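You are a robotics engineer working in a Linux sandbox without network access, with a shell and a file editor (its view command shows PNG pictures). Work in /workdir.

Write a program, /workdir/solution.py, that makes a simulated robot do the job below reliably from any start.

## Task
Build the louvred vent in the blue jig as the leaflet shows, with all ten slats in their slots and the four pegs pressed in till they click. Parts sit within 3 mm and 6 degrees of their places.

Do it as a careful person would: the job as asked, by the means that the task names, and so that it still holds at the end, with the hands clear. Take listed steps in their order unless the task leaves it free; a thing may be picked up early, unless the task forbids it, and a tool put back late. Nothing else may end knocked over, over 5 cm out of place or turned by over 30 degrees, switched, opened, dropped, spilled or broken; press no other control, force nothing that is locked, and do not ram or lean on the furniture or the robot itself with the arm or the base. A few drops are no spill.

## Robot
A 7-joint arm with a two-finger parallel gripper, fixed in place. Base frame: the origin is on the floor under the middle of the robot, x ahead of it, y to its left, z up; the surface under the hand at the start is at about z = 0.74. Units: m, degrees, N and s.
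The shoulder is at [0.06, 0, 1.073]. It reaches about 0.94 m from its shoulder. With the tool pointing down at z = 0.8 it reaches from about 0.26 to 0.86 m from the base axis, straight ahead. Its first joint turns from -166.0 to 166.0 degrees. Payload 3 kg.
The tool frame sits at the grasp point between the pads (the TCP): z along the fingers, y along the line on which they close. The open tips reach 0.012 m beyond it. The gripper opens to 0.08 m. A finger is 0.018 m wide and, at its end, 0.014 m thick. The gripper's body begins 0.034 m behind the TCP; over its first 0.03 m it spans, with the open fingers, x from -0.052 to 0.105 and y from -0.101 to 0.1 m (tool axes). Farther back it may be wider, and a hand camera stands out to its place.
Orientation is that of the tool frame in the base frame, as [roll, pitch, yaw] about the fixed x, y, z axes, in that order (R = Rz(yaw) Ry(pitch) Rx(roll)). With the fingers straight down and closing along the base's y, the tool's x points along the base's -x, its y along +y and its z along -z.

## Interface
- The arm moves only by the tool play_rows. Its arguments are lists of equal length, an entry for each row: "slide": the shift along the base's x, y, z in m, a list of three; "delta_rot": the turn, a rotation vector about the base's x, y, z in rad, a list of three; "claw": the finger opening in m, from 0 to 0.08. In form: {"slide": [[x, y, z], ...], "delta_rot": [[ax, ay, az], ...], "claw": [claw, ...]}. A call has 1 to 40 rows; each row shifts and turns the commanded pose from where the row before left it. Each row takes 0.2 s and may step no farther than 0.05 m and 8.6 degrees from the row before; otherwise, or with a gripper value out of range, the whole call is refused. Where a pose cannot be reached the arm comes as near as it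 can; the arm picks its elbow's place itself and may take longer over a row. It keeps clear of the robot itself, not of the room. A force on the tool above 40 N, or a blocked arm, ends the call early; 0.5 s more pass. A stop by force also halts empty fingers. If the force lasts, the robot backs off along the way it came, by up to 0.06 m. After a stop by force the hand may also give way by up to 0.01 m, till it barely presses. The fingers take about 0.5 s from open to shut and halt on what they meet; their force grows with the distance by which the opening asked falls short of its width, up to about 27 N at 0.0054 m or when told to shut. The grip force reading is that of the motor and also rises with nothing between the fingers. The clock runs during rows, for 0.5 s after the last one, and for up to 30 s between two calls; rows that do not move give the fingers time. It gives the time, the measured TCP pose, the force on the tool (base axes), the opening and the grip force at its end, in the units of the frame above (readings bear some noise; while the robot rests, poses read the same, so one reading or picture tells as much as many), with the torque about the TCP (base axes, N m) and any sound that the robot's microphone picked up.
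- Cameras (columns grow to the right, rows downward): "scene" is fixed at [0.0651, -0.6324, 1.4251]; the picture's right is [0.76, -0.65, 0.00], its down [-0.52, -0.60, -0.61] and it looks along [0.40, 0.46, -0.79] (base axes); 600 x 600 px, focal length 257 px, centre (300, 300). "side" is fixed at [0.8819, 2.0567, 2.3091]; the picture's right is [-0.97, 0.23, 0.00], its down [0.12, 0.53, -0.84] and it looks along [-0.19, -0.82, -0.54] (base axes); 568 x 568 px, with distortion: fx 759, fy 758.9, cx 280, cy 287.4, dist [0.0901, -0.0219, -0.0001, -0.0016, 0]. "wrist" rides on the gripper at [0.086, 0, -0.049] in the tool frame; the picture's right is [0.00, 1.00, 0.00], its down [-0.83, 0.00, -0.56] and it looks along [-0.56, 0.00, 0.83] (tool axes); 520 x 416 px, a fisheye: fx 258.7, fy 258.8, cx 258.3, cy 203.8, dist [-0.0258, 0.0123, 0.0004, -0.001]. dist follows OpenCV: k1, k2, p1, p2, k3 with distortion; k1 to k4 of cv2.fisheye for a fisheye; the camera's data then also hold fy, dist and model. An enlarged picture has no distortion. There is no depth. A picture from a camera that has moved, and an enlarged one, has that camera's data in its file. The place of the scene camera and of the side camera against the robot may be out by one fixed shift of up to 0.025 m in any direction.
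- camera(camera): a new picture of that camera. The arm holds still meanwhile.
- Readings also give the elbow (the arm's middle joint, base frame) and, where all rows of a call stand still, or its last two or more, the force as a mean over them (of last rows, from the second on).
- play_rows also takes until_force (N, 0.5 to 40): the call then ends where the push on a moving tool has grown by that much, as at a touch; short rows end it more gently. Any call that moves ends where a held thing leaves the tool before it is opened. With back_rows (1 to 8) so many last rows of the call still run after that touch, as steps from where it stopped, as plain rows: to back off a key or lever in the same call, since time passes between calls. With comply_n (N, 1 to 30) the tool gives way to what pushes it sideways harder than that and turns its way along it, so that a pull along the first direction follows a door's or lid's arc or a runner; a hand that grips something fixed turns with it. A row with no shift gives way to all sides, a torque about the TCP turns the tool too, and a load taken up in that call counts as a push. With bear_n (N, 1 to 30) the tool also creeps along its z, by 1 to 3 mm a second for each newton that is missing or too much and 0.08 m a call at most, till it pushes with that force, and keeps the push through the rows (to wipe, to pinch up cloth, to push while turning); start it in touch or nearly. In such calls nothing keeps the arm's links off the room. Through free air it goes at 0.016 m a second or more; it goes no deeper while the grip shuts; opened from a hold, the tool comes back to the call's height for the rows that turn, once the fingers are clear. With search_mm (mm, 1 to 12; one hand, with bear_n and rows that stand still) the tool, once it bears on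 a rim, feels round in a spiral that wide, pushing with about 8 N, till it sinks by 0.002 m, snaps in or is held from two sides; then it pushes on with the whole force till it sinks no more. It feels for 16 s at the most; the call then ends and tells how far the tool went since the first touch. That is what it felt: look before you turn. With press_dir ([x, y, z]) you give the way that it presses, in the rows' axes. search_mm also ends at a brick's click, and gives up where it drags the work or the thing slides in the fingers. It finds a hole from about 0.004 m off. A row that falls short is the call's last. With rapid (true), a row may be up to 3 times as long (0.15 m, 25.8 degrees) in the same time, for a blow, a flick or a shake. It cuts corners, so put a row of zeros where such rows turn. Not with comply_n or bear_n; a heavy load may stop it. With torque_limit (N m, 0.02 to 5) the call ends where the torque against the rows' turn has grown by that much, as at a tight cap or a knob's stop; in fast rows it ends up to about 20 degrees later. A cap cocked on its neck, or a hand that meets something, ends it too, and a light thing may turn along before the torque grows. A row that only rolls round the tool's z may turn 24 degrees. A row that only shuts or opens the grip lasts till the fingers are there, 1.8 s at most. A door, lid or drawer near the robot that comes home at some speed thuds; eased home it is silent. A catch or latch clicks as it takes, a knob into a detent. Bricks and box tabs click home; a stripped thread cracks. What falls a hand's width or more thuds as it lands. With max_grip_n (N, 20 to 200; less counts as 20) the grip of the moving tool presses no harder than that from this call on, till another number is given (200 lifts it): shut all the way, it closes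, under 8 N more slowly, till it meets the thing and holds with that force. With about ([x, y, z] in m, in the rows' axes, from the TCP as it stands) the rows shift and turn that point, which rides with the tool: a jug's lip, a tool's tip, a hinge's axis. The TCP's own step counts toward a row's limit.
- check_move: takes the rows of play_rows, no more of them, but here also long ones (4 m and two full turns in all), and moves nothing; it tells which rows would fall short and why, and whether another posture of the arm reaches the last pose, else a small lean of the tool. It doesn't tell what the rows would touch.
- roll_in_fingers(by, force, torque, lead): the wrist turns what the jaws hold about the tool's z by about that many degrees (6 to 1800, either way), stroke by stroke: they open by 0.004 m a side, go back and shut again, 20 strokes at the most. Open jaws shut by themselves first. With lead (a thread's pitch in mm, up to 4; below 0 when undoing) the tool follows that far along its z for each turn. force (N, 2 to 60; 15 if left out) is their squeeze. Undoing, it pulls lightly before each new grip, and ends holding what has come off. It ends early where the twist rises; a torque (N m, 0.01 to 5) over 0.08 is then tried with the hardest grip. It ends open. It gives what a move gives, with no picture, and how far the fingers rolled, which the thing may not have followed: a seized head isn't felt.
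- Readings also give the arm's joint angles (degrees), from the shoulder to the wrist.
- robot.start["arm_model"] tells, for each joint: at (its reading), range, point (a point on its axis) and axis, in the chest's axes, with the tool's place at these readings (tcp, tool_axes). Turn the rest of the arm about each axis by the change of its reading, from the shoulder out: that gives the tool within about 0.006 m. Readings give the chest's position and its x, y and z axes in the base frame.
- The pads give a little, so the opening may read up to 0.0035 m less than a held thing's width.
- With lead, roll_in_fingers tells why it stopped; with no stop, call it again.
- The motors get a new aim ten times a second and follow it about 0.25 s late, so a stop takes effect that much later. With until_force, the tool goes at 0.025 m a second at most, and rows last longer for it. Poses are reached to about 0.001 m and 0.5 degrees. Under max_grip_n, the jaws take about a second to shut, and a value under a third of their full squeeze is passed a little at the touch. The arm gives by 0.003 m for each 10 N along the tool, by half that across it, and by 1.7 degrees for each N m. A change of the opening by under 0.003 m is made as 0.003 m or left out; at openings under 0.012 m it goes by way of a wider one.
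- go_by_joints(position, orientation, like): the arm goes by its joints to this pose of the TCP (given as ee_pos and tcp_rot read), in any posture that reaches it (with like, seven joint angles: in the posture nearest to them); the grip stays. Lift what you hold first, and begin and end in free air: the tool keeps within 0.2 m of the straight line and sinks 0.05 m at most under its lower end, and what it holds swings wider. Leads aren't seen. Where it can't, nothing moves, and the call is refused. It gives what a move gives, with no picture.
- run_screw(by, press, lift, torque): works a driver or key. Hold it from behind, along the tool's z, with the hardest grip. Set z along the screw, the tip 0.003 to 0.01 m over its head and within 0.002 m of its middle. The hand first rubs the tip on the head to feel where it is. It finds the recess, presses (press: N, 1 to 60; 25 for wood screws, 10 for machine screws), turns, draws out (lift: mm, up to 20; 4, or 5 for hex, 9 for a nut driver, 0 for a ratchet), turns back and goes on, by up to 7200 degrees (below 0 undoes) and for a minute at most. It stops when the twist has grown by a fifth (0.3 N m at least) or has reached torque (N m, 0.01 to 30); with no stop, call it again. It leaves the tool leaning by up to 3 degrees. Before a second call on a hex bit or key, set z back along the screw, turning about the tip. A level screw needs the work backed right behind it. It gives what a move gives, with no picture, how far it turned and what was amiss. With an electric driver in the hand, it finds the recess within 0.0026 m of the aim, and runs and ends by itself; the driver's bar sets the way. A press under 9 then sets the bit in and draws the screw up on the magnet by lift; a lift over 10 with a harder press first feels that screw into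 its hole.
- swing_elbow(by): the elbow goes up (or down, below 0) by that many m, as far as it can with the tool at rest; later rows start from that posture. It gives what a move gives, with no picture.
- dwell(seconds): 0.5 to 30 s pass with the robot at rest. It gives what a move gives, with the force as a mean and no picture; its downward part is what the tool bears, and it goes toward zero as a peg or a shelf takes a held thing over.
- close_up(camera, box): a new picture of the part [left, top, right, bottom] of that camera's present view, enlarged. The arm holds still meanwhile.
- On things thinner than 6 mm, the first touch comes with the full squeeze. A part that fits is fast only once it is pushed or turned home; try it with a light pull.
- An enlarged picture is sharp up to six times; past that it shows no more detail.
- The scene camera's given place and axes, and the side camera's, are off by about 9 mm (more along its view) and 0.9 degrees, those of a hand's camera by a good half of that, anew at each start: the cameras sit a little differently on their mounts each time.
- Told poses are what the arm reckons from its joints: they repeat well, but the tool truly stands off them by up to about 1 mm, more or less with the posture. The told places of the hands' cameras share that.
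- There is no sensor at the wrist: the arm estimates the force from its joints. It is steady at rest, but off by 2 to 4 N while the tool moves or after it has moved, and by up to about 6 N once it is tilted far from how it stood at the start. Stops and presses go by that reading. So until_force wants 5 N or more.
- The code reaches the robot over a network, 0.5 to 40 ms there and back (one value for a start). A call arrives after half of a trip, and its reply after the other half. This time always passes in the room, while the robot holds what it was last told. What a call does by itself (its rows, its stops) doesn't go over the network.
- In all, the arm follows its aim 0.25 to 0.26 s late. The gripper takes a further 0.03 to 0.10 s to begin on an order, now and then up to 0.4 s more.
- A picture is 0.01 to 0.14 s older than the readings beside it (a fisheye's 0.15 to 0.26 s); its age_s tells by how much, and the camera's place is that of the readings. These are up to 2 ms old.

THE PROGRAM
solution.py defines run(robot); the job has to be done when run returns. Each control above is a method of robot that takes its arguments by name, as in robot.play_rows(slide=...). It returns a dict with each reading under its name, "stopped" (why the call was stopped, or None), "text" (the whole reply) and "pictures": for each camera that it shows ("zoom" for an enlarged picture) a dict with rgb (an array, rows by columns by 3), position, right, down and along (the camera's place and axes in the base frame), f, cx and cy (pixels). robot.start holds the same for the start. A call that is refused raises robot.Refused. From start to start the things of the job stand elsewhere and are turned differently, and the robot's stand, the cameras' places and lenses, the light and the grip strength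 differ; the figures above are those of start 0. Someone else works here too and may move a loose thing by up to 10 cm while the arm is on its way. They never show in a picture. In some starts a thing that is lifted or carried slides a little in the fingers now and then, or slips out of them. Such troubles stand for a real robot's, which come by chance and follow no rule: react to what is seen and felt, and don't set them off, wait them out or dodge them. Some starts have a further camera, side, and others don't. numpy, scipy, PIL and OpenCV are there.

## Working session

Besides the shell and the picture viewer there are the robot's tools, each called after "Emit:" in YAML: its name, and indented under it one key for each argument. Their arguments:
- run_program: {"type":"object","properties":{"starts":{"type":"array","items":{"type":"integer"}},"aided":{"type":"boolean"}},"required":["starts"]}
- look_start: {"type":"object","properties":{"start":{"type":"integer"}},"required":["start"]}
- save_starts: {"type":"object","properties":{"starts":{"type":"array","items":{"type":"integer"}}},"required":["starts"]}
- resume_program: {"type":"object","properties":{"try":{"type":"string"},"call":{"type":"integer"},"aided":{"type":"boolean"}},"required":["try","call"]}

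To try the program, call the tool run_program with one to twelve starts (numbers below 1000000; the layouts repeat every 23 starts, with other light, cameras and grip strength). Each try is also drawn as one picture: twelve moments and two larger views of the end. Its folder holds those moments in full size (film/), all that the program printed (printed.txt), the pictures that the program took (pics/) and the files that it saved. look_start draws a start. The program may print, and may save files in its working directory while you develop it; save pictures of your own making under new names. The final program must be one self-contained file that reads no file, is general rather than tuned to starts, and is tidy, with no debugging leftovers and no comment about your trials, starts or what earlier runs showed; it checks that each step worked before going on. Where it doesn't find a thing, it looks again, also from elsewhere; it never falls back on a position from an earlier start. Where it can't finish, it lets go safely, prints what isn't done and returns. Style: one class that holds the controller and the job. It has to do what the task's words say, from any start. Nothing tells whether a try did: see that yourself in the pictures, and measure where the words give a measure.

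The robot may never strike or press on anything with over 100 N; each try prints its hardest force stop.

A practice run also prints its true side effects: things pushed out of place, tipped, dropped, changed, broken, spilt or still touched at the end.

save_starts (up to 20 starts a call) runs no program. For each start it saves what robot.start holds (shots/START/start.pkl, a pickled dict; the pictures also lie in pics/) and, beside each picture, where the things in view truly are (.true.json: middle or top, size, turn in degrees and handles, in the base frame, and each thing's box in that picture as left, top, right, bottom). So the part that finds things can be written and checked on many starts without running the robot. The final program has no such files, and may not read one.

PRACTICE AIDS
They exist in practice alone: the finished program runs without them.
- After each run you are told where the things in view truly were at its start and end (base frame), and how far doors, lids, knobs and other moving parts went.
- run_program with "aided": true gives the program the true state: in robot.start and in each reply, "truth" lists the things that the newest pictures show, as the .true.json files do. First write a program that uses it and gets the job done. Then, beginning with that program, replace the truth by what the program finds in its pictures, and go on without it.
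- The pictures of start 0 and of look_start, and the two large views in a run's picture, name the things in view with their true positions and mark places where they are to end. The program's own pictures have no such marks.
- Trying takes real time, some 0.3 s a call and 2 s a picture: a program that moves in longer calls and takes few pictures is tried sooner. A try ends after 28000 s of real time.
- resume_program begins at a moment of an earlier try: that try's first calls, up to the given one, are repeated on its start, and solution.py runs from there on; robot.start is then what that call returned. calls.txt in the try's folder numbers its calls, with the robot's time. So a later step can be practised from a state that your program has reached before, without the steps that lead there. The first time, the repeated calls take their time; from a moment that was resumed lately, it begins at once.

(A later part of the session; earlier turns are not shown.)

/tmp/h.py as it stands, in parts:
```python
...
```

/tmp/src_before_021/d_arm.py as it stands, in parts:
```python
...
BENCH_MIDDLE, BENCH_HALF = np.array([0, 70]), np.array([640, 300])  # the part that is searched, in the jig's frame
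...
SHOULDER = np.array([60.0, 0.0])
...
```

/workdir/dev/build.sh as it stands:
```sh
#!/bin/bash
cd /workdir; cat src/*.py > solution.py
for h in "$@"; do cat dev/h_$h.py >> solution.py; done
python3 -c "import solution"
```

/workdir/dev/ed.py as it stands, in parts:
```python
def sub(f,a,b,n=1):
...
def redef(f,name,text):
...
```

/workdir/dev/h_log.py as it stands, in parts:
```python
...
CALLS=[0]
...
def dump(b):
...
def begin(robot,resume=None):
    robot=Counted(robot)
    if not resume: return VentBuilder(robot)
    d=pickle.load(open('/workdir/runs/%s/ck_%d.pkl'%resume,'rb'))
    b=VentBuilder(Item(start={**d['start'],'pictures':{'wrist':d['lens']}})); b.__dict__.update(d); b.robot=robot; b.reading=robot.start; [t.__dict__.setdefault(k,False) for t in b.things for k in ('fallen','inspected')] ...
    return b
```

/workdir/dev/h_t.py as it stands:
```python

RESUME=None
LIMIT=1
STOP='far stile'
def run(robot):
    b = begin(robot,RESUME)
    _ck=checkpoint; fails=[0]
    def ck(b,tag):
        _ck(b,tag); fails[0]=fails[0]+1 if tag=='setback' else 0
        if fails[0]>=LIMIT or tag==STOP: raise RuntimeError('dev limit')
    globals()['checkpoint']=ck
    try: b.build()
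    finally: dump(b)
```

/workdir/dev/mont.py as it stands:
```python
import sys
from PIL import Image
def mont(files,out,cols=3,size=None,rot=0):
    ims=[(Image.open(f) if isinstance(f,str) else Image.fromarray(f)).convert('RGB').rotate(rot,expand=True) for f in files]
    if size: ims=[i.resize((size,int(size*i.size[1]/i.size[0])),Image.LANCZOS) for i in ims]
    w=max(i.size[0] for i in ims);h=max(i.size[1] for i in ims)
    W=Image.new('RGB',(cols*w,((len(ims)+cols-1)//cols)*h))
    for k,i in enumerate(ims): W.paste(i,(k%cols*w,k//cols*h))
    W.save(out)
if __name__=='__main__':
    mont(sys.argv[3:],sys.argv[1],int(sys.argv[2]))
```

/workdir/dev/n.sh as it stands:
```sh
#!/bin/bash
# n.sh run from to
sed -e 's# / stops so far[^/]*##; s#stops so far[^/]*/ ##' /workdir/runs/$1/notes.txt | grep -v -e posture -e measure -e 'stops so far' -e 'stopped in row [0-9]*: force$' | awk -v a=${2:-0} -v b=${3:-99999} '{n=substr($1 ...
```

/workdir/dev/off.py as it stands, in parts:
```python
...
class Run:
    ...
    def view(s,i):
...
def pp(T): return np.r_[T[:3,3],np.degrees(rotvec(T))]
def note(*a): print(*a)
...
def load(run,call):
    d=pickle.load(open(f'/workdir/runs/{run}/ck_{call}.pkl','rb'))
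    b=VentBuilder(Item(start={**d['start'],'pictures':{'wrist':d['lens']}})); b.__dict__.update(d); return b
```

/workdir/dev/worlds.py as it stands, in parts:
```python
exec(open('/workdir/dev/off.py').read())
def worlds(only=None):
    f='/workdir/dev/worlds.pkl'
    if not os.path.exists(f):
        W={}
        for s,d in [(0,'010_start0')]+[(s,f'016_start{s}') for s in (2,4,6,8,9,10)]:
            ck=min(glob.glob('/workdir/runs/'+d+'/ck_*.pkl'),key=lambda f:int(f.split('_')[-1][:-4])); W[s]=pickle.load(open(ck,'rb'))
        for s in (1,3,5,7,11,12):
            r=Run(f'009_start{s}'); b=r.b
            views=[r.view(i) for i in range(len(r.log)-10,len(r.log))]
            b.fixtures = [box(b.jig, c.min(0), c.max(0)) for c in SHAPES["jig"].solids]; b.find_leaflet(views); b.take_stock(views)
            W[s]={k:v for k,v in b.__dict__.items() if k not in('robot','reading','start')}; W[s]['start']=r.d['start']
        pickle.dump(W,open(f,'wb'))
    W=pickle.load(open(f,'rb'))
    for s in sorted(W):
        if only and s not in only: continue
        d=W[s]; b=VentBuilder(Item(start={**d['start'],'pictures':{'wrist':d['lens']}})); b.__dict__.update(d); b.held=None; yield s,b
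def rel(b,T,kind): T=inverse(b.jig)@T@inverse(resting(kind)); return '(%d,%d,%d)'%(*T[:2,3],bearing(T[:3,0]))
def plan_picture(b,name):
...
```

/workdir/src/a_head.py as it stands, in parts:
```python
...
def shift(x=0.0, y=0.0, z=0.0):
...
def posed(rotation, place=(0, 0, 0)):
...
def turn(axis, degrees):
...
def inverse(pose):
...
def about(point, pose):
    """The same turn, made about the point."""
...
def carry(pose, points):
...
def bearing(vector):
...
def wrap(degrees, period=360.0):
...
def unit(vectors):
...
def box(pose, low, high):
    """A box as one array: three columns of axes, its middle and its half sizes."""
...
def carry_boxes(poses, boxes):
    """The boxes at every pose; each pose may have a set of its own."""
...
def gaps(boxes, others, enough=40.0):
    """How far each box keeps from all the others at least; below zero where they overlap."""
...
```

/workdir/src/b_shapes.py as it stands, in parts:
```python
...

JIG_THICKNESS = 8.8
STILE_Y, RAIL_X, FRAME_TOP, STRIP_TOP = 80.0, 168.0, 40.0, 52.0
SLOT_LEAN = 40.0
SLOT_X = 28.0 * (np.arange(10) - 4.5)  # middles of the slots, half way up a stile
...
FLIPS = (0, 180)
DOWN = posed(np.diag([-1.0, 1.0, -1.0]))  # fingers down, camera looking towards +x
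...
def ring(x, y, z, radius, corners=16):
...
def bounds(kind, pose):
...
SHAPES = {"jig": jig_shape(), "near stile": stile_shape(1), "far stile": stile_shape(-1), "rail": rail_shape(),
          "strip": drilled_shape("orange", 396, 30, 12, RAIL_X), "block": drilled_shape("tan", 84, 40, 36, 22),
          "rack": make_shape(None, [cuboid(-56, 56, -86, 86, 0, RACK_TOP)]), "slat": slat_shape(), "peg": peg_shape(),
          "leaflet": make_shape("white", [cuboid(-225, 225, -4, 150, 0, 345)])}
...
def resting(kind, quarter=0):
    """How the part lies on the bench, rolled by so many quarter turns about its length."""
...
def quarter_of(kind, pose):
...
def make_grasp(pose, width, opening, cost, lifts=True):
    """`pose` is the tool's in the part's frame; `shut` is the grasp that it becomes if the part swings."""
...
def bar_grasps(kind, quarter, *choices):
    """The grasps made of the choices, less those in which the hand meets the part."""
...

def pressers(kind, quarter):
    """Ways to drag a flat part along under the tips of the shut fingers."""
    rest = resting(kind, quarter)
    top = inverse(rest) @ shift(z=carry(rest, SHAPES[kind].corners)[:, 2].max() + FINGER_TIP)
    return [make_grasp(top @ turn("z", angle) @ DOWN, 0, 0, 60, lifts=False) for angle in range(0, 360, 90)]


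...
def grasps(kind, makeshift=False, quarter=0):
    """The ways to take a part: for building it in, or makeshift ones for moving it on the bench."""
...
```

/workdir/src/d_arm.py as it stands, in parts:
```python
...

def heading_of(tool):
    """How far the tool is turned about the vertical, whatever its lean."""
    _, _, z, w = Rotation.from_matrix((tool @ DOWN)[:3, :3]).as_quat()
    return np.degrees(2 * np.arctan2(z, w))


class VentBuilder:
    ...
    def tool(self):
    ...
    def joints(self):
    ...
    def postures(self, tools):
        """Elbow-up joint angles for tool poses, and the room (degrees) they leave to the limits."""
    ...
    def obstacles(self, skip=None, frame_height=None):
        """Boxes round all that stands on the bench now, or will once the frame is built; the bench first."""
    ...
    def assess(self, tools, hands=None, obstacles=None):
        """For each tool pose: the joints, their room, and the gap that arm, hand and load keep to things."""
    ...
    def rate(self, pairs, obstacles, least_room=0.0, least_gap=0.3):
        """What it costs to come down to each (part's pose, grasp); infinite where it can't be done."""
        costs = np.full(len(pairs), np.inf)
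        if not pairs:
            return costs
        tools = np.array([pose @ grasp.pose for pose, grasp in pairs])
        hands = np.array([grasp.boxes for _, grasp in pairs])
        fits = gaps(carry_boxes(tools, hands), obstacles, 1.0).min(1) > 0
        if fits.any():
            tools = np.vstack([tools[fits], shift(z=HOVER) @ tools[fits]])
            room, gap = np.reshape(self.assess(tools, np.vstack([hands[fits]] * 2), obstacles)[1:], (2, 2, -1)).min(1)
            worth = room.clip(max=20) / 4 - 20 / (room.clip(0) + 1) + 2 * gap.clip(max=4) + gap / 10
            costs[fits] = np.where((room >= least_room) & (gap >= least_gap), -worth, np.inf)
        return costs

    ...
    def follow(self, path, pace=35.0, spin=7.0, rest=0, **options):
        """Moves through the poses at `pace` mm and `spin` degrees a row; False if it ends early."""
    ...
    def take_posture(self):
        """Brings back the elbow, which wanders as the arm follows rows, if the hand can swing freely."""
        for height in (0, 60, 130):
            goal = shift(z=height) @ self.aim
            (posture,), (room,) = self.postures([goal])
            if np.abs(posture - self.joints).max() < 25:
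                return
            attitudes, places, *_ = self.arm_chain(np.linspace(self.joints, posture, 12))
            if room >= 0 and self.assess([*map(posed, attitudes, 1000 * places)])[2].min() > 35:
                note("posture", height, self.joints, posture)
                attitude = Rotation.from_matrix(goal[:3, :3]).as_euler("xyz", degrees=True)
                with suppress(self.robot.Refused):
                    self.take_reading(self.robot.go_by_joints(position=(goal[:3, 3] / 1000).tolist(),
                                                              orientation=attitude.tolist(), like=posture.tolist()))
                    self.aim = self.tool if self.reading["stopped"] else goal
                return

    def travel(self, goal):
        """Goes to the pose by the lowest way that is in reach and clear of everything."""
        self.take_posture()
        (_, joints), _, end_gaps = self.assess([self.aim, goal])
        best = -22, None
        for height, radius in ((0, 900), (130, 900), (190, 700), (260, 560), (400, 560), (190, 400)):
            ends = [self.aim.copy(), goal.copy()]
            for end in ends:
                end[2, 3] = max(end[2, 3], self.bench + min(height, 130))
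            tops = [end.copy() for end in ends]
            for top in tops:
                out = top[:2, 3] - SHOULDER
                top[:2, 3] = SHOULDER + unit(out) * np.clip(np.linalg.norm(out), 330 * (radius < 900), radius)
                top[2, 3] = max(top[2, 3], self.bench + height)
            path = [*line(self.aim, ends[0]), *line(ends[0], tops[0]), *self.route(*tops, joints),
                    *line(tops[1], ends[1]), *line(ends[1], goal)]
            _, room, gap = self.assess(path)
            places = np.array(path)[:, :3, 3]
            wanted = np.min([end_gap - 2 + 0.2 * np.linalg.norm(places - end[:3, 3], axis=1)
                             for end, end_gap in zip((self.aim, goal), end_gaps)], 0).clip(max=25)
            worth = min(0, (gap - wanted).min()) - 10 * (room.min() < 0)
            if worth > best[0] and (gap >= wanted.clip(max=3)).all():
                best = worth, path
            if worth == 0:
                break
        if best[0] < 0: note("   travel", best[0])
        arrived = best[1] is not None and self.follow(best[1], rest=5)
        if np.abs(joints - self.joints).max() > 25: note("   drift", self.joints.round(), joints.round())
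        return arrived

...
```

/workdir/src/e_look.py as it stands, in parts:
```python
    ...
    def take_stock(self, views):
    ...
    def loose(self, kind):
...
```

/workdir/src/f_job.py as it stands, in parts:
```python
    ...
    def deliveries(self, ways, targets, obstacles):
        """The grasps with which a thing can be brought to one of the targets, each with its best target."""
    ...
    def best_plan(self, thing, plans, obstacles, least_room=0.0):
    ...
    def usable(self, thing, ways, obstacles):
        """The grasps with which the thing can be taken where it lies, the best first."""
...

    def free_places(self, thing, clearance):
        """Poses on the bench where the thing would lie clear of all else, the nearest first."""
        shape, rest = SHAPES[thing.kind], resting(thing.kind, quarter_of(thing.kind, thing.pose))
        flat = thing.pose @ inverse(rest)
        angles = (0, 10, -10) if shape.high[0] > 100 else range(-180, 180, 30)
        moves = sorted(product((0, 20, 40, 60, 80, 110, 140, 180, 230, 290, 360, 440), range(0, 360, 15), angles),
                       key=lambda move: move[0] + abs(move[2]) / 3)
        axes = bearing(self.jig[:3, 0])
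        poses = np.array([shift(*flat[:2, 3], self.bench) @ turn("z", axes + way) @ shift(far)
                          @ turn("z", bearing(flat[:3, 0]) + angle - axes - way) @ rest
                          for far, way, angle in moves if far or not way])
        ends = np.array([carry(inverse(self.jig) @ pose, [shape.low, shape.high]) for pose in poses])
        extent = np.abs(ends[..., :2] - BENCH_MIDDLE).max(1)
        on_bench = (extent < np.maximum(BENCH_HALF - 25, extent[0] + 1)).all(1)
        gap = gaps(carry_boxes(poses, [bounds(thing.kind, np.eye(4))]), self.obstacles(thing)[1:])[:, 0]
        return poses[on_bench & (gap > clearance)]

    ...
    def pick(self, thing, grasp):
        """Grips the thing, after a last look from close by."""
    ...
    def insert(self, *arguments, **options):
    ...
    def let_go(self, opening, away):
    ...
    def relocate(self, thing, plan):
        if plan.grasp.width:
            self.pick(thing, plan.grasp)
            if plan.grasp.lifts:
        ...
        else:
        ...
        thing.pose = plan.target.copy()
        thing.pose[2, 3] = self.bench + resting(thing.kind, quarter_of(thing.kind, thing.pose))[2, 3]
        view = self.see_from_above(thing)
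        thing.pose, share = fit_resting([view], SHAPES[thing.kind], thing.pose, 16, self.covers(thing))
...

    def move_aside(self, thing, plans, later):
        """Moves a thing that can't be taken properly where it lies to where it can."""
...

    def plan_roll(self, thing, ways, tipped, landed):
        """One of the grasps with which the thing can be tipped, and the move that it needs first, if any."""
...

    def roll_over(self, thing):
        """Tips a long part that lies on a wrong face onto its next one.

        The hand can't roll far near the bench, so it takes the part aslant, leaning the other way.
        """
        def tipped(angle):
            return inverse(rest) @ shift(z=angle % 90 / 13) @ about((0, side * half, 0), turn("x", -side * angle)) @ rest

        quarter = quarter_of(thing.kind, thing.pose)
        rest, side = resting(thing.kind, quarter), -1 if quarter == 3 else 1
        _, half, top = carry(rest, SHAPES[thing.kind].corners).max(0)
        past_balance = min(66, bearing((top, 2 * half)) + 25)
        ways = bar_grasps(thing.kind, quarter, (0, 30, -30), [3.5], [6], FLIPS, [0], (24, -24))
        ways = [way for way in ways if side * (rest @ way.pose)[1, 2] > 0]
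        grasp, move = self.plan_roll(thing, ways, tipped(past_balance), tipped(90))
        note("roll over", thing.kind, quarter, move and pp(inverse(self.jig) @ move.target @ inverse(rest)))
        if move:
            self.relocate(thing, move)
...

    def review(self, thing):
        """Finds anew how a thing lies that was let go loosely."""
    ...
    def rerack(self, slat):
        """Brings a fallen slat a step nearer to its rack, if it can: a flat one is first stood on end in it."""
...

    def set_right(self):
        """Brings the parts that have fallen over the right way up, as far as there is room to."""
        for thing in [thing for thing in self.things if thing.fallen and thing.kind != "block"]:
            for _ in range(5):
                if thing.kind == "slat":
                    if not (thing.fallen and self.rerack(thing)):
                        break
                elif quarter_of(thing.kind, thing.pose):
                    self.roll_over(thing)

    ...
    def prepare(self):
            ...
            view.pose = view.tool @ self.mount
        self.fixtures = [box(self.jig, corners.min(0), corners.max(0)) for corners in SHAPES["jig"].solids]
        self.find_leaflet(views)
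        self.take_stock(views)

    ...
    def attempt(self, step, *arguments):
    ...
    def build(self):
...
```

View /tmp/a.png

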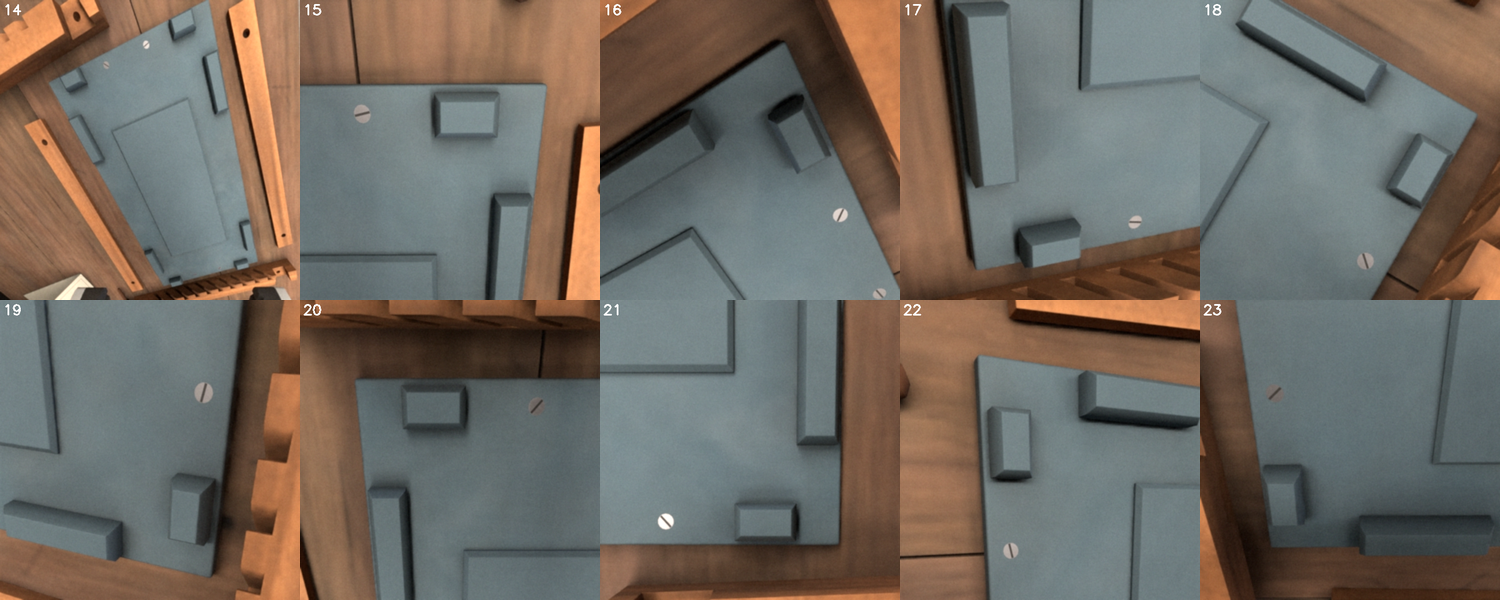

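```bash
cd /workdir && cat > /tmp/v.py <<'E'
exec(open('/workdir/dev/worlds.py').read())
r=Run('033_start36'); b=r.b
V=[r.view(i) for i in range(2,12)]
b.things=[t for t in b.things if t.kind=='leaflet']
t0=time.time(); b.take_stock(V); print(time.time()-t0)
print([(t.kind,bounds(t.kind,t.pose)[:2,3].round()) for t in b.things if t.kind[-3:] in('ile','ail','rip')])
ims=[]
for run,c in (('030_start5',183),('030_start18',333),('030_start19',193),('030_start8',386),('030_start4',685),('033_start36',251)):
    b=load(run,c); ims.append(plan_picture(b,run))
cv2.imwrite('/tmp/a.png',np.vstack([np.hstack(ims[i:i+2]) for i in (0,2,4)]))
E
python3 /tmp/v.py; bash dev/n.sh 030_start4 660 720 | cut -c1-250
```

```text
found near stile [0.6  0.51 0.29]
found far stile [0.65 0.32 0.27]
found strip [0.88 0.62]
found rail [0.78 0.74]
found slat [0.81 0.75 0.74 0.71 0.7  0.7  0.67 0.67 0.58 0.5 ]
found block [0.74 0.64]
found peg [0.52 0.43 0.42 0.4 ]
24.711406707763672
[('near stile', array([508.,  44.])), ('far stile', array([ 700., -460.])), ('strip', array([ 673., -199.])), ('strip', array([ 329., -216.])), ('rail', array([ 551., -655.])), ('rail', array([543., 178.]))]
[664]   in hand 169 (0 -0 0) 0.59 0.59
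[664]   true slat (0.44 -0.58 -0.03) 120 (35)
[664]   sight near stile 0.79 (-0.14 -0.16)
[664]   sight slat 0.87 (-0.09 -0.18)
[670]   in hand 170 (0 0 0) 0.59 0.59
[670]   down (0 0) -0.97 (-1.15 -0.78) [-0.6, -0.8, -1.1] [0.21, 0.23, 0.02]
[674]    drift (2 21 -28 118 -1 66 -26) (-25 19 -0 118 -11 67 -19)
[675]   placed 171 0.98 (-0 0 -0.6 0 -0.04 -0.05)
[676] CHECKPOINT slat 10 676 t 1170.4
[683]    travel -10
[684]       > out of reach, approached as far as the arm can: row 17 (row 17: joint 4 at its end (1 is at the shoulder); short by 0.004 m and 2.0 degrees)
[684]    drift (-76 -90 107 174 90 71 -132) (-74 -2 18 173 -93 6 -52)
[684] SETBACK the arm did not get where it was to go
[685] CHECKPOINT setback 685 t 1190.6
[686]    travel -10
[687]       > out of reach, approached as far as the arm can: row 14 (row 14: joint 1 at its end (1 is at the shoulder); short by 0.006 m and 2.0 degrees)
[687]    drift (-164 -56 90 116 64 99 -146) (-57 44 -0 51 -6 98 -27)
[697]    drift (15 8 36 108 -4 81 3) (49 6 -0 108 0 81 0)
[708]    drift (-23 40 -34 68 22 72 -10) (-46 36 0 69 -0 70 0)
[716]    travel -10
[717]       > out of reach, approached as far as the arm can: row 23 (row 23: joint 4 at its end (1 is at the shoulder); short by 0.004 m and 4.0 degrees)
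[717]    drift (-81 -86 107 174 91 67 -129) (-74 -2 18 173 -93 6 -52)
[717] SETBACK the arm did not get where it was to go
[718] CHECKPOINT setback 718 t 1262.8
[719]    travel -10
[720]       > out of reach, approached as far as the arm can: row 16 (row 16: joint 1 at its end (1 is at the shoulder); short by 0.013 m and 5.0 degrees)
[720]    drift (-164 -46 90 119 63 89 -108) (-61 27 0 80 0 78 0)
```

View /tmp/a.png

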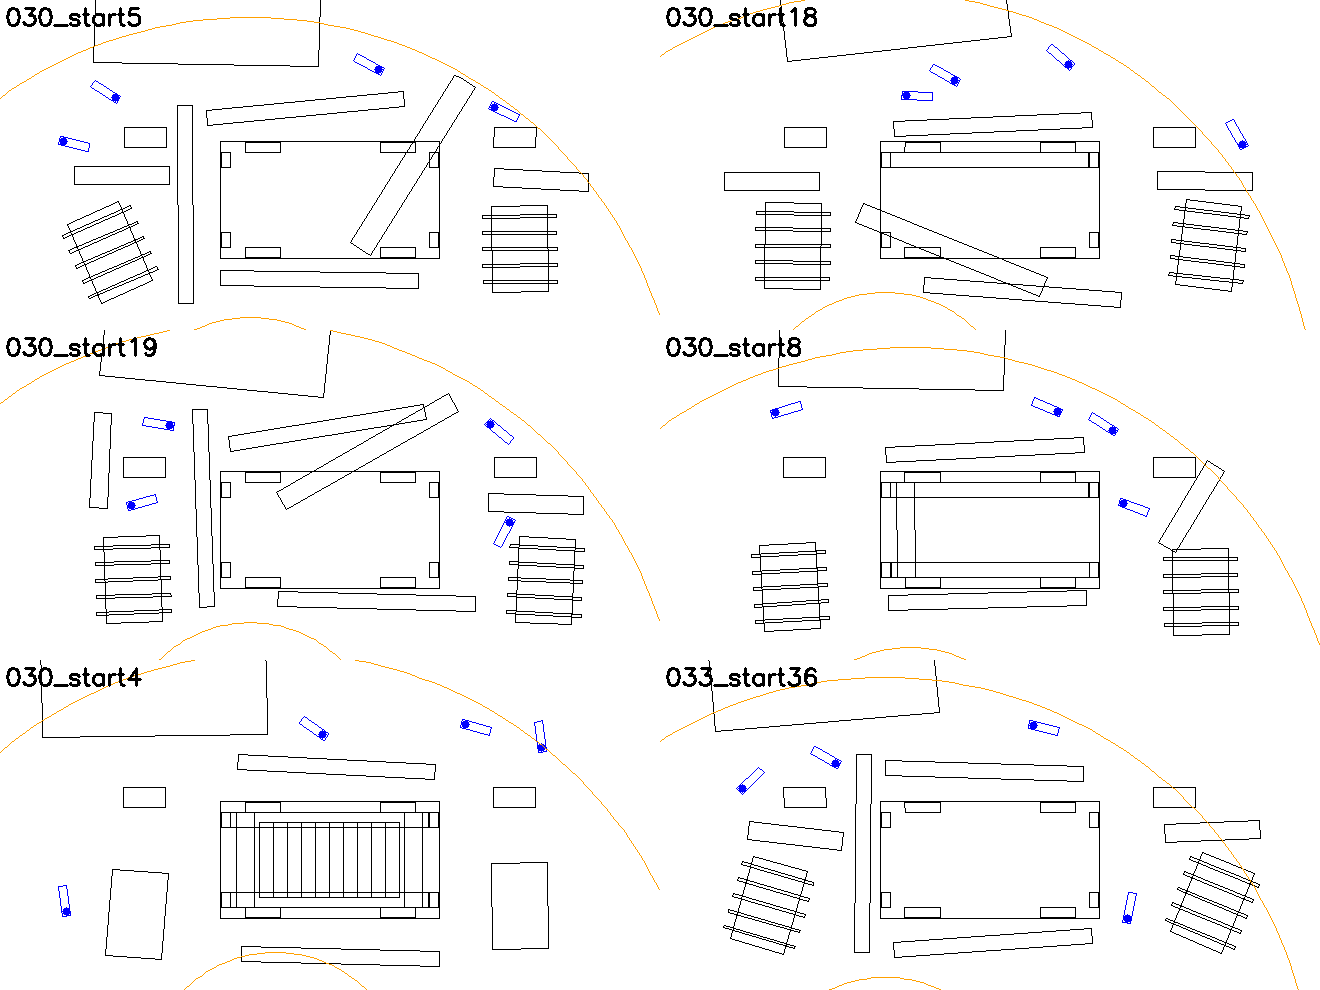

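```bash
cd /workdir && cat > /tmp/v.py <<'E'
exec(open('/workdir/dev/worlds.py').read())
b=load('030_start4',676)
print(np.array(b.start['arm_model']['range']).T)
for f in sorted(glob.glob('runs/02[12]*/log.pkl')+glob.glob('runs/030*/log.pkl')):
    L=pickle.load(open(f,'rb'))['log']; J=np.array([l['reading']['joint angles'] for l in L]); print(f[5:-8],J.min(0).round(),J.max(0).round())
t=min(b.loose('strip'),key=lambda t:t.pose[0,3]); ob=b.obstacles(t)
G=grasps('strip'); c=b.rate([(t.pose,g) for g in G],ob)
for g,cc in zip(G,c):
    if cc<np.inf and g.opening>40: 
        j,r=b.postures([t.pose@g.pose,shift(z=55)@t.pose@g.pose,shift(z=120)@t.pose@g.pose]); print(pp(g.pose@DOWN).round(),round(cc+g.cost),j[0].round(),j[1].round(),r.round())
E
python3 /tmp/v.py
```

```text
[[-164.  -99. -164.    6. -164.  -33. -209.]
 [ 164.   99.  164.  174.  164.  179.  119.]]
021_start13 [ -85.  -24.  -57.   46.  -69.    0. -206.] [ 29.  81.  44. 165.  98. 101.  77.]
021_start14 [ -50.  -20.  -50.   49.  -82.    4. -179.] [ 46.  69.  41. 170.  61. 102. 103.]
021_start15 [ -25.  -18.  -58.   43.  -60.    0. -179.] [ 90.  81.  65. 164.  91.  99.  90.]
021_start16 [ -64.  -28.  -30.   56.  -36.   21. -189.] [ 28.  63.  30. 161.  29.  96.  45.]
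021_start3 [ -20.   -9.  -55.   40.  -62.    1. -191.] [ 90.  80.  33. 163.  75. 100.  88.]
021_start7 [ -49.  -26.  -36.   51.  -55.   13. -184.] [ 48.  58.  49. 173.  42. 100.  71.]
022_start14 [ -76.  -21.  -32.   50.  -59.   15. -179.] [ 46.  68.  42. 170.  79. 102. 103.]
022_start16 [ -79.  -27.  -59.   56.  -64.   -4. -189.] [ 47.  64.  30. 161.  72.  95.  78.]
022_start3 [ -35.   -9.  -50.   41.  -63.    1. -178.] [ 86.  78.  56. 163.  92. 100.  89.]
022_start7 [ -83.  -26.  -36.   52. -107.   12. -186.] [ 48.  65.  49. 173.  59. 100.  72.]
030_start18 [ -81.  -48.  -77.   54.  -78.   -8. -191.] [ 91.  48.  35. 161.  51.  95.  90.]
030_start19 [ -67.  -24.  -29.   42.  -68.   10. -195.] [ 28.  89.  76. 157.  36. 100.  96.]
030_start4 [ -71.  -26.  -34.   50.  -43.    9. -181.] [ 42.  63.  52. 172.  60. 100.  73.]
030_start5 [-121.  -16.  -34.   51.  -53.    5. -190.] [ 39.  61.  60. 162.  35. 100.  84.]
030_start6 [ -82.  -49.  -45.   50. -114.   -5. -186.] [ 33.  77.  45. 170.  98.  97.  99.]
030_start8 [ -76.  -41.  -43.   36.  -60.    3. -209.] [ 54.  85.  38. 162.  36. 100.  90.]
[  0.   0.  21. -37.   0. 176.] 3 [-34.  11.  -1. 168.  54.  25.   2.] [-40.  -6.  -0. 173.  35.  33.  18.] [ 6.  1. -1.]
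[-20.   0.  15.   0.  12.   0.] -9 [ -59.   15.   10.  163. -125.   13.  -14.] [-73.  -3.  21. 174. -95.   7. -47.] [ 0.  0. -1.]
[-20.   0.  21. -37.   0. 176.] 2 [-39.  11.  -1. 166.  48.  26.   4.] [-43.  -4.  -0. 171.  32.  34.  18.] [8. 3. 2.]
[-40.   0.  15.   0.  12.   0.] -7 [ -62.   16.    9.  162. -124.   12.  -18.] [-74.  -1.  18. 172. -95.   7. -50.] [ 1.  2. -1.]
[-40.   0.  18.   0.  12.   0.] -8 [ -61.   15.    9.  162. -124.   12.  -18.] [-74.  -2.  18. 173. -93.   6. -52.] [ 1.  1. -1.]
[-40.   0.  21.   0.  12.   0.] 11 [ -61.   14.    8.  163. -122.   11.  -20.] [-72.  -4.  16. 174. -89.   6. -56.] [ 3.  0. -1.]
[-40.   0.  21. -37.   0. 176.] 6 [-43.  12.  -0. 164.  43.  27.   6.] [-47.  -3.  -0. 168.  29.  35.  17.] [10.  6.  5.]
```

```bash
cd /workdir
cat > /tmp/e.py <<'E'
import sys; sys.path.insert(0,'/workdir/dev')
from ed import *
sub('d','''            room, gap = np.reshape(self.assess(tools, np.vstack([hands[fits]] * 2), obstacles)[1:], (2, 2, -1)).min(1)
            worth = room.clip(max=20) / 4 - 20 / (room.clip(0) + 1) + 2 * gap.clip(max=4) + gap / 10
''','''            joints, room, gap = self.assess(tools, np.vstack([hands[fits]] * 2), obstacles)
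            room, gap, wrist = np.reshape((room, gap, (70 - np.abs(joints[:, 4])).clip(max=0)), (3, 2, -1)).min(1)
            worth = room.clip(max=20) / 4 - 50 / (room.clip(0) + 1) + wrist / 3 + 2 * gap.clip(max=4) + gap / 10
''')
sub('d','def heading_of(','''def raised(tool, height, radii=(0, np.inf)):
    """The pose, moved as far as it takes to be that high and within these distances of the shoulder."""
    out = tool[:2, 3] - SHOULDER
    return posed(tool[:3, :3], (*SHOULDER + unit(out) * np.clip(np.linalg.norm(out), *radii), max(tool[2, 3], height)))


def heading_of(''')
sub('d','''            ends = [self.aim.copy(), goal.copy()]
            for end in ends:
                end[2, 3] = max(end[2, 3], self.bench + min(height, 130))
            tops = [end.copy() for end in ends]
            for top in tops:
                out = top[:2, 3] - SHOULDER
                top[:2, 3] = SHOULDER + unit(out) * np.clip(np.linalg.norm(out), 330 * (radius < 900), radius)
                top[2, 3] = max(top[2, 3], self.bench + height)
''','''            ends = [raised(end, self.bench + min(height, 130)) for end in (self.aim, goal)]
            tops = [raised(end, self.bench + height, (330, radius)) if radius else end for end in ends]
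''')
sub('d','((0, 900), (130, 900), (190, 700),','((0, 0), (130, 0), (130, 780), (190, 700),')
sub('d','''        for height in (0, 60, 130):
            goal = shift(z=height) @ self.aim
''','''        if abs(self.joints[2]) > 80:
            self.follow([raised(self.aim, self.bench + 130), raised(self.aim, self.bench + 260, (400, 560))], pace=15)
        for height in (0, 60, 130):
            goal = shift(z=height) @ self.aim
''')
sub('b','JIG_THICKNESS = 8.8\n','JIG_THICKNESS = 8.8\nPLATE = np.array([135, 64.4, 5])  # a corner of the raised middle of the jig\n')
sub('f','''for corners in SHAPES["jig"].solids]
''','''for corners in SHAPES["jig"].solids]
        self.fixtures.append(box(self.jig, -PLATE, PLATE))
''')
redef('f','free_places','''
    def lie_clear(self, thing, poses, clearance):
        """At which of the poses the thing would lie on the bench or the jig's middle, clear of all else."""
        boxes = carry_boxes(inverse(self.jig) @ [thing.pose, *poses], [bounds(thing.kind, np.eye(4))])
        middle, spread = boxes[:, 0, :, 3], (np.abs(boxes[..., :3]) @ boxes[..., 4:])[:, 0, :, 0]
        extent, height = np.abs(middle[:, :2] - BENCH_MIDDLE) + spread[:, :2], (middle - spread)[:, 2]
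        on_bench = (extent < np.maximum(BENCH_HALF - 25, extent[0] + 1)).all(1) & (height < 2 - JIG_THICKNESS)
        on_plate = (np.abs(middle) < PLATE - 15)[:, :2].all(1) & (np.abs(height - PLATE[2]) < 3)
        boxes[on_plate, :, 2, 3] += clearance + 3
        gap = gaps(carry_boxes([self.jig], boxes[:, 0]), self.obstacles(thing)[1:])[0]
        return ((on_bench | on_plate) & (gap > clearance))[1:]

    def free_places(self, thing, clearance):
        """Poses at which the thing could be put down, the nearest first."""
        rest, long = resting(thing.kind, quarter_of(thing.kind, thing.pose)), SHAPES[thing.kind].high[0] > 100
        flat = inverse(self.jig) @ thing.pose @ inverse(rest)
        here, angle = flat[:2, 3], bearing(flat[:3, 0])
        spots = np.vstack([ring(*here, -JIG_THICKNESS, far, 24 if far else 1)
                           for far in (0, 20, 40, 60, 80, 110, 140, 180, 230, 290, 360, 440)])
        moves = list(product(spots, angle + np.array((0, 10, -10) if long else range(0, 360, 30))))
        if thing.fallen and SHAPES[thing.kind].high[0] > 90:
            spots = [*product(range(-560, 561, 20), range(-160, 321, 20), [-JIG_THICKNESS]),
                     *product(range(-80, 81, 20), range(-45, 46, 9), [PLATE[2]])]
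            moves += product(spots, range(0, 360, 90 if long else 45))
        moves.sort(key=lambda move: np.hypot(*move[0][:2] - here) + abs(wrap(move[1] - angle)) / 3)
        poses = np.array([self.jig @ shift(*spot) @ turn("z", heading) @ rest for spot, heading in moves])
        return poses[self.lie_clear(thing, poses, clearance)]
''')
sub('f','''        thing.pose[2, 3] = self.bench + resting(thing.kind, quarter_of(thing.kind, thing.pose))[2, 3]
''','''        if thing.kind == "peg":
            thing.pose[2, 3] = self.bench + resting("peg")[2, 3]
''')
sub('b','def pressers(','''def tipped(kind, quarter, angle, lift=0):
    """The move, in its own frame, by which a long part is tipped over an edge towards standing upright."""
    rest, side = resting(kind, quarter), -1 if quarter == 3 else 1
    edge = (0, side * carry(rest, SHAPES[kind].corners)[:, 1].max(), 0)
    return inverse(rest) @ shift(z=lift) @ about(edge, turn("x", -side * angle)) @ rest


def tippings(kind, quarter):
    """Sets of grasps with which a long part can be tipped past its balance, each with its angle and lift.

    The hand can't roll far near the bench, so it takes the part aslant, leaning the other way.
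    A stile on its side can be taken by a horn, with one finger in the socket.
    """
    rest, side = resting(kind, quarter), -1 if quarter == 3 else 1
    if "stile" in kind and quarter != 2:
        poses = [(shift(190.5 * end, 13 * side, 38) @ turn("x", -side * lean) @ turn("z", heading) @ DOWN, lean)
                 for end, heading, lean in product((1, -1), (90, -90), (33, 40, 50, 57))]
        yield [make_grasp(pose, 16, 25, abs(lean - 45) / 2) for pose, lean in poses], 80, 1
    _, half, top = carry(rest, SHAPES[kind].corners).max(0)
    for lift, reach in ((5, 0.7), (10, 0.4), (16, 0.2)):
        places = [x for x in (0, 25, -25, 50, -50, 90, -90, 135, -135) if abs(x) < reach * SHAPES[kind].high[0]]
        ways = bar_grasps(kind, quarter, places, [3.5], [6], FLIPS, [0], (24, -24))
        yield [way for way in ways if side * (rest @ way.pose)[1, 2] > 0], min(66, bearing((top, 2 * half)) + 25), lift


def pressers(''')
redef('f','plan_roll','''
    def plan_roll(self, thing):
        """How the thing can be tipped onto its next face, and the move that it needs first, if any."""
        obstacles, quarter = self.obstacles(thing), quarter_of(thing.kind, thing.pose)
        carriers = [way for way in self.usable(thing, grasps(thing.kind, True, quarter), obstacles) if way.lifts]
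        carriers = carriers[:8] + carriers[8::len(carriers) // 16 + 1]
        places = np.array([thing.pose, *(self.free_places(thing, 5) if carriers else [])])
        places = places[self.lie_clear(thing, places @ tipped(thing.kind, quarter, 90), 5)]
        for (ways, angle, lift), first in product(tippings(thing.kind, quarter), range(0, len(places), 40)):
            batch, tip = places[first:first + 40], tipped(thing.kind, quarter, angle, lift)
            costs = self.rate([(pose, way) for pose in (*batch, *batch @ tip) for way in ways], obstacles, 6.0, 1.0)
            costs = costs.reshape(2, len(batch), -1).sum(0) + [way.cost for way in ways]
            stays = (batch == thing.pose).all((1, 2))
            for k in np.argsort(costs.min(1) - 30 * stays):
                if costs[k].min() < np.inf:
                    moves = [] if stays[k] else self.deliveries(carriers, [batch[k]], obstacles)
                    move = self.best_plan(thing, moves, obstacles)
                    if move or stays[k]:
                        return Item(grasp=ways[costs[k].argmin()], angle=angle, lift=lift, move=move)
        return None
''')
redef('f','roll_over','''
    def roll_over(self, thing):
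        """Tips a long part that lies on a wrong face onto its next one, if it can."""
        quarter, plan = quarter_of(thing.kind, thing.pose), self.plan_roll(thing)
        if not plan:
            return self.move_aside(thing, [], self.obstacles(thing))
        note("roll over", thing.kind, quarter, plan.angle, plan.lift, pp(plan.grasp.pose)[0], plan.move and pp(inverse(self.jig) @ plan.move.target @ inverse(resting(thing.kind, quarter))))
        if plan.move:
            self.relocate(thing, plan.move)
        self.pick(thing, plan.grasp)
        self.follow([thing.home @ tipped(thing.kind, quarter, share * plan.angle, share * plan.lift)
                     @ inverse(thing.grip) for share in np.linspace(0, 1, 18)], rest=1)
        self.let_go(plan.grasp.opening, -self.aim[:3, 2])
        thing.pose = thing.home @ tipped(thing.kind, quarter, 90)
        self.review(thing)
        return True
''')
redef('f','set_right','''
    def set_right(self):
        """Brings the parts that have fallen over the right way up, as far as there is room to."""
        for thing in [thing for thing in self.things if thing.fallen and thing.kind != "block"]:
            for _ in range(5):
                if not (thing.fallen and self.rerack(thing) if thing.kind == "slat"
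                        else quarter_of(thing.kind, thing.pose) and self.roll_over(thing)):
                    break
''')
s=open('/workdir/dev/off.py').read()
s=s.replace("b.__dict__.update(d); return b","b.__dict__.update(d); b.fixtures=b.fixtures[:9]+[box(b.jig,-PLATE,PLATE)]; return b")
open('/workdir/dev/off.py','w').write(s)
s=open('/workdir/dev/h_log.py').read()
s=s.replace("CALLS[0]=resume[1]","CALLS[0]=resume[1]; b.fixtures=b.fixtures[:9]+[box(b.jig,-PLATE,PLATE)]")
open('/workdir/dev/h_log.py','w').write(s)
s=open('/workdir/dev/worlds.py').read()
s=s.replace("b.held=None; yield","b.held=None; b.fixtures=b.fixtures[:9]+[box(b.jig,-PLATE,PLATE)]; [t.__dict__.setdefault(k,False) for t in b.things for k in ('fallen','inspected')]; yield")
open('/workdir/dev/worlds.py','w').write(s)
E
python3 /tmp/e.py; cat > /tmp/v.py <<'E'
exec(open('/workdir/dev/worlds.py').read())
W=pickle.load(open('dev/worlds.pkl','rb'))
for s,d in ((13,'021_start13'),(14,'022_start14'),(15,'021_start15'),(16,'022_start16'),(17,'029_start17'),(18,'030_start18'),(19,'030_start19')):
    ck=min(glob.glob('/workdir/runs/'+d+'/ck_*.pkl'),key=lambda f:int(f.split('_')[-1][:-4])); W[s]=pickle.load(open(ck,'rb'))
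pickle.dump(W,open('dev/worlds.pkl','wb'))
for run,c in (('030_start5',183),('030_start18',333),('030_start19',193),('030_start8',386)):
    b=load(run,c); t=[t for t in b.things if t.fallen and quarter_of(t.kind,t.pose)][0]; t0=time.time(); q=quarter_of(t.kind,t.pose)
    p=b.plan_roll(t)
    print(run,t.kind,len(b.usable(t,grasps(t.kind,True,q),b.obstacles(t))),len(b.free_places(t,5)),round(time.time()-t0),p and (p.angle,p.lift,pp(p.grasp.pose).round(),p.move and (pp(inverse(b.jig)@p.move.target@inverse(resting(t.kind,q))).round(),p.move.grasp.cost)))
E
python3 /tmp/v.py; nproc
```

```text
030_start5 far stile 173 400 2 (80, 1, array([-190.,  -13.,   38.,  -98.,  -98.,  -45.]), (array([ 60., -36.,   5.,  -0.,   0., -90.]), -47.75))
030_start18 near stile 96 353 2 (80, 1, array([-190.,  -13.,   38.,  -98.,  -98.,  -45.]), (array([-20., -36.,   5.,   0.,   0., 180.]), -41.75))
030_start19 far stile 270 426 2 (80, 1, array([ 190.,  -13.,   38., -104.,  104.,   38.]), (array([80., 36.,  5.,  0., -0.,  0.]), -48.75))
030_start8 rail 55 1812 9 (66, 5, array([   0.,  -17.,   24., -114.,    0.,    0.]), (array([-260.,  180.,   -9.,    0.,    0.,  -90.]), -48.75))
2
```

```bash
cd /workdir && cat > /tmp/e.py <<'E'
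import sys; sys.path.insert(0,'/workdir/dev')
from ed import *
sub('b','190.5 * end','189.7 * end'); sub('b','make_grasp(pose, 16, 25,','make_grasp(pose, 16, 27,')
s=open('/workdir/dev/h_log.py').read()
s=s.replace("""    if not resume: return""","""    if robot.start['t']>1:
        import glob
        hits=[(f.split('/')[-2],int(l.split()[-3])) for f in sorted(glob.glob('/workdir/runs/*/notes.txt')) for l in open(f) if 'CHECKPOINT' in l and abs(float(l.split()[-1])-robot.start['t'])<0.35]
        ee=1000*np.array(robot.start['ee_pos'])
        resume=min(hits,key=lambda h:np.linalg.norm(pickle.load(open('/workdir/runs/%s/ck_%d.pkl'%h,'rb'))['aim'][:3,3]-ee)); note('resumed',resume)
    if not resume: return""")
open('/workdir/dev/h_log.py','w').write(s)
open('/workdir/dev/h_t.py','w').write('''
LIMIT=3
STEPS=1
def run(robot):
    b = begin(robot); resumed=CALLS[0]
    _ck=checkpoint; fails=[0]; first=b.done
    def ck(b,tag):
        _ck(b,tag); fails[0]=fails[0]+1 if tag=='setback' else 0
        if fails[0]>=LIMIT or b.done-first>=STEPS: raise KeyboardInterrupt
    globals()['checkpoint']=ck
    try:
        if resumed and (b.lost or b.held): b.attempt(b.recover,1)
        elif resumed: b.attempt(b.set_right)
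        b.build()
    except KeyboardInterrupt: print('dev stop')
    finally: dump(b)
''')
E
python3 /tmp/e.py; bash dev/build.sh log t; rm -f notes.txt
```

```text
(no output)
```

Emit:
resume_program:
  try: "030_start19"
  call: 161
  aided: true

```text
start 19: the program ran to its end; ended at 567 s after 114 calls; force stops 0; side effects: none; picture: runs/034_start19/film.png
truly, at the start (base frame, m): near louvre stile middle [0.488, 0.093, 0.76], turned -178.0 degrees; dovetailed rail middle [0.584, 0.298, 0.76], turned 87.0 degrees; cover strip middle [0.303, -0.254, 0.746], turned -91.0 degrees; louvre slat middle [0.28, 0.232, 0.77], turned 178.0 degrees; louvre slat middle [0.313, 0.233, 0.77], turned 178.0 degrees; louvre slat middle [0.346, 0.234, 0.77], turned 180.0 degrees; louvre slat middle [0.379, 0.235, 0.77], turned 179.0 degrees; louvre slat middle [0.412, 0.236, 0.77], turned 179.0 degrees; far louvre stile middle [0.589, -0.425, 0.76], turned 2.0 degrees; dovetailed rail middle [0.498, -0.572, 0.76], turned -2.0 degrees; cover strip middle [0.649, -0.155, 0.746], turned -81.0 degrees; louvre slat middle [0.277, -0.587, 0.77], turned 180.0 degrees; louvre slat middle [0.31, -0.589, 0.77], turned 180.0 degrees; louvre slat middle [0.343, -0.591, 0.77], turned 180.0 degrees; louvre slat middle [0.376, -0.592, 0.77], turned 180.0 degrees; louvre slat middle [0.409, -0.594, 0.77], turned 180.0 degrees
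truly, at the end (base frame, m): near louvre stile middle [0.488, 0.093, 0.76], turned -178.0 degrees; dovetailed rail middle [0.584, 0.298, 0.76], turned 87.0 degrees; cover strip middle [0.303, -0.254, 0.746], turned -91.0 degrees; louvre slat middle [0.28, 0.232, 0.77], turned 178.0 degrees; louvre slat middle [0.313, 0.233, 0.77], turned 178.0 degrees; louvre slat middle [0.346, 0.234, 0.77], turned 180.0 degrees; louvre slat middle [0.379, 0.235, 0.77], turned 179.0 degrees; louvre slat middle [0.412, 0.236, 0.77], turned 179.0 degrees; far louvre stile middle [0.525, -0.161, 0.769], turned -90.0 degrees; dovetailed rail middle [0.498, -0.572, 0.76], turned -2.0 degrees; cover strip middle [0.649, -0.155, 0.746], turned -81.0 degrees; louvre slat middle [0.277, -0.587, 0.77], turned 180.0 degrees; louvre slat middle [0.31, -0.589, 0.77], turned 180.0 degrees; louvre slat middle [0.343, -0.591, 0.77], turned 180.0 degrees; louvre slat middle [0.376, -0.592, 0.77], turned 180.0 degrees; louvre slat middle [0.409, -0.594, 0.77], turned 180.0 degrees
dev stop
```

Emit:
resume_program:
  try: "030_start18"
  call: 280
  aided: true

```text
start 18: the program ran to its end; ended at 981 s after 129 calls; force stops 0; side effects: none; picture: runs/035_start18/film.png
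truly, at the start (base frame, m): near louvre stile middle [0.494, 0.04, 0.76], turned 178.0 degrees; dovetailed rail middle [0.482, 0.227, 0.76], turned 0.0 degrees; cover strip middle [0.267, -0.275, 0.746], turned -93.0 degrees; louvre slat middle [0.287, 0.185, 0.77], turned 90.0 degrees; louvre slat middle [0.32, 0.185, 0.77], turned 90.0 degrees; louvre slat middle [0.353, 0.184, 0.77], turned 0.0 degrees; louvre slat middle [0.386, 0.184, 0.77], turned 90.0 degrees; louvre slat middle [0.419, 0.184, 0.77], turned 90.0 degrees; far louvre stile middle [0.544, -0.474, 0.76], turned -180.0 degrees; dovetailed rail middle [0.483, -0.64, 0.76], turned -1.0 degrees; cover strip middle [0.596, -0.216, 0.746], turned -88.0 degrees; louvre slat middle [0.289, -0.638, 0.77], turned 180.0 degrees; louvre slat middle [0.322, -0.642, 0.77], turned 180.0 degrees; louvre slat middle [0.355, -0.646, 0.77], turned 180.0 degrees; louvre slat middle [0.387, -0.65, 0.77], turned 180.0 degrees; louvre slat middle [0.42, -0.654, 0.77], turned 180.0 degrees
truly, at the end (base frame, m): near louvre stile middle [0.352, -0.126, 0.772], turned -112.0 degrees; dovetailed rail middle [0.482, 0.227, 0.76], turned 0.0 degrees; cover strip middle [0.26, -0.275, 0.746], turned -94.0 degrees; louvre slat middle [0.287, 0.185, 0.77], turned 90.0 degrees; louvre slat middle [0.32, 0.185, 0.77], turned 90.0 degrees; louvre slat middle [0.353, 0.184, 0.77], turned 0.0 degrees; louvre slat middle [0.386, 0.184, 0.77], turned 90.0 degrees; louvre slat middle [0.419, 0.184, 0.77], turned 90.0 degrees; far louvre stile middle [0.525, -0.21, 0.769], turned -90.0 degrees; dovetailed rail middle [0.483, -0.64, 0.76], turned -1.0 degrees; cover strip middle [0.596, -0.216, 0.746], turned -88.0 degrees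; louvre slat middle [0.289, -0.638, 0.77], turned 180.0 degrees; louvre slat middle [0.322, -0.642, 0.77], turned 180.0 degrees; louvre slat middle [0.355, -0.646, 0.77], turned 180.0 degrees; louvre slat middle [0.387, -0.65, 0.77], turned 180.0 degrees; louvre slat middle [0.42, -0.654, 0.77], turned 180.0 degrees
Setback: the near stile is no longer where it was.
Setback: the near stile is no longer where it was.
Setback: the near stile is no longer where it was.
dev stop
```

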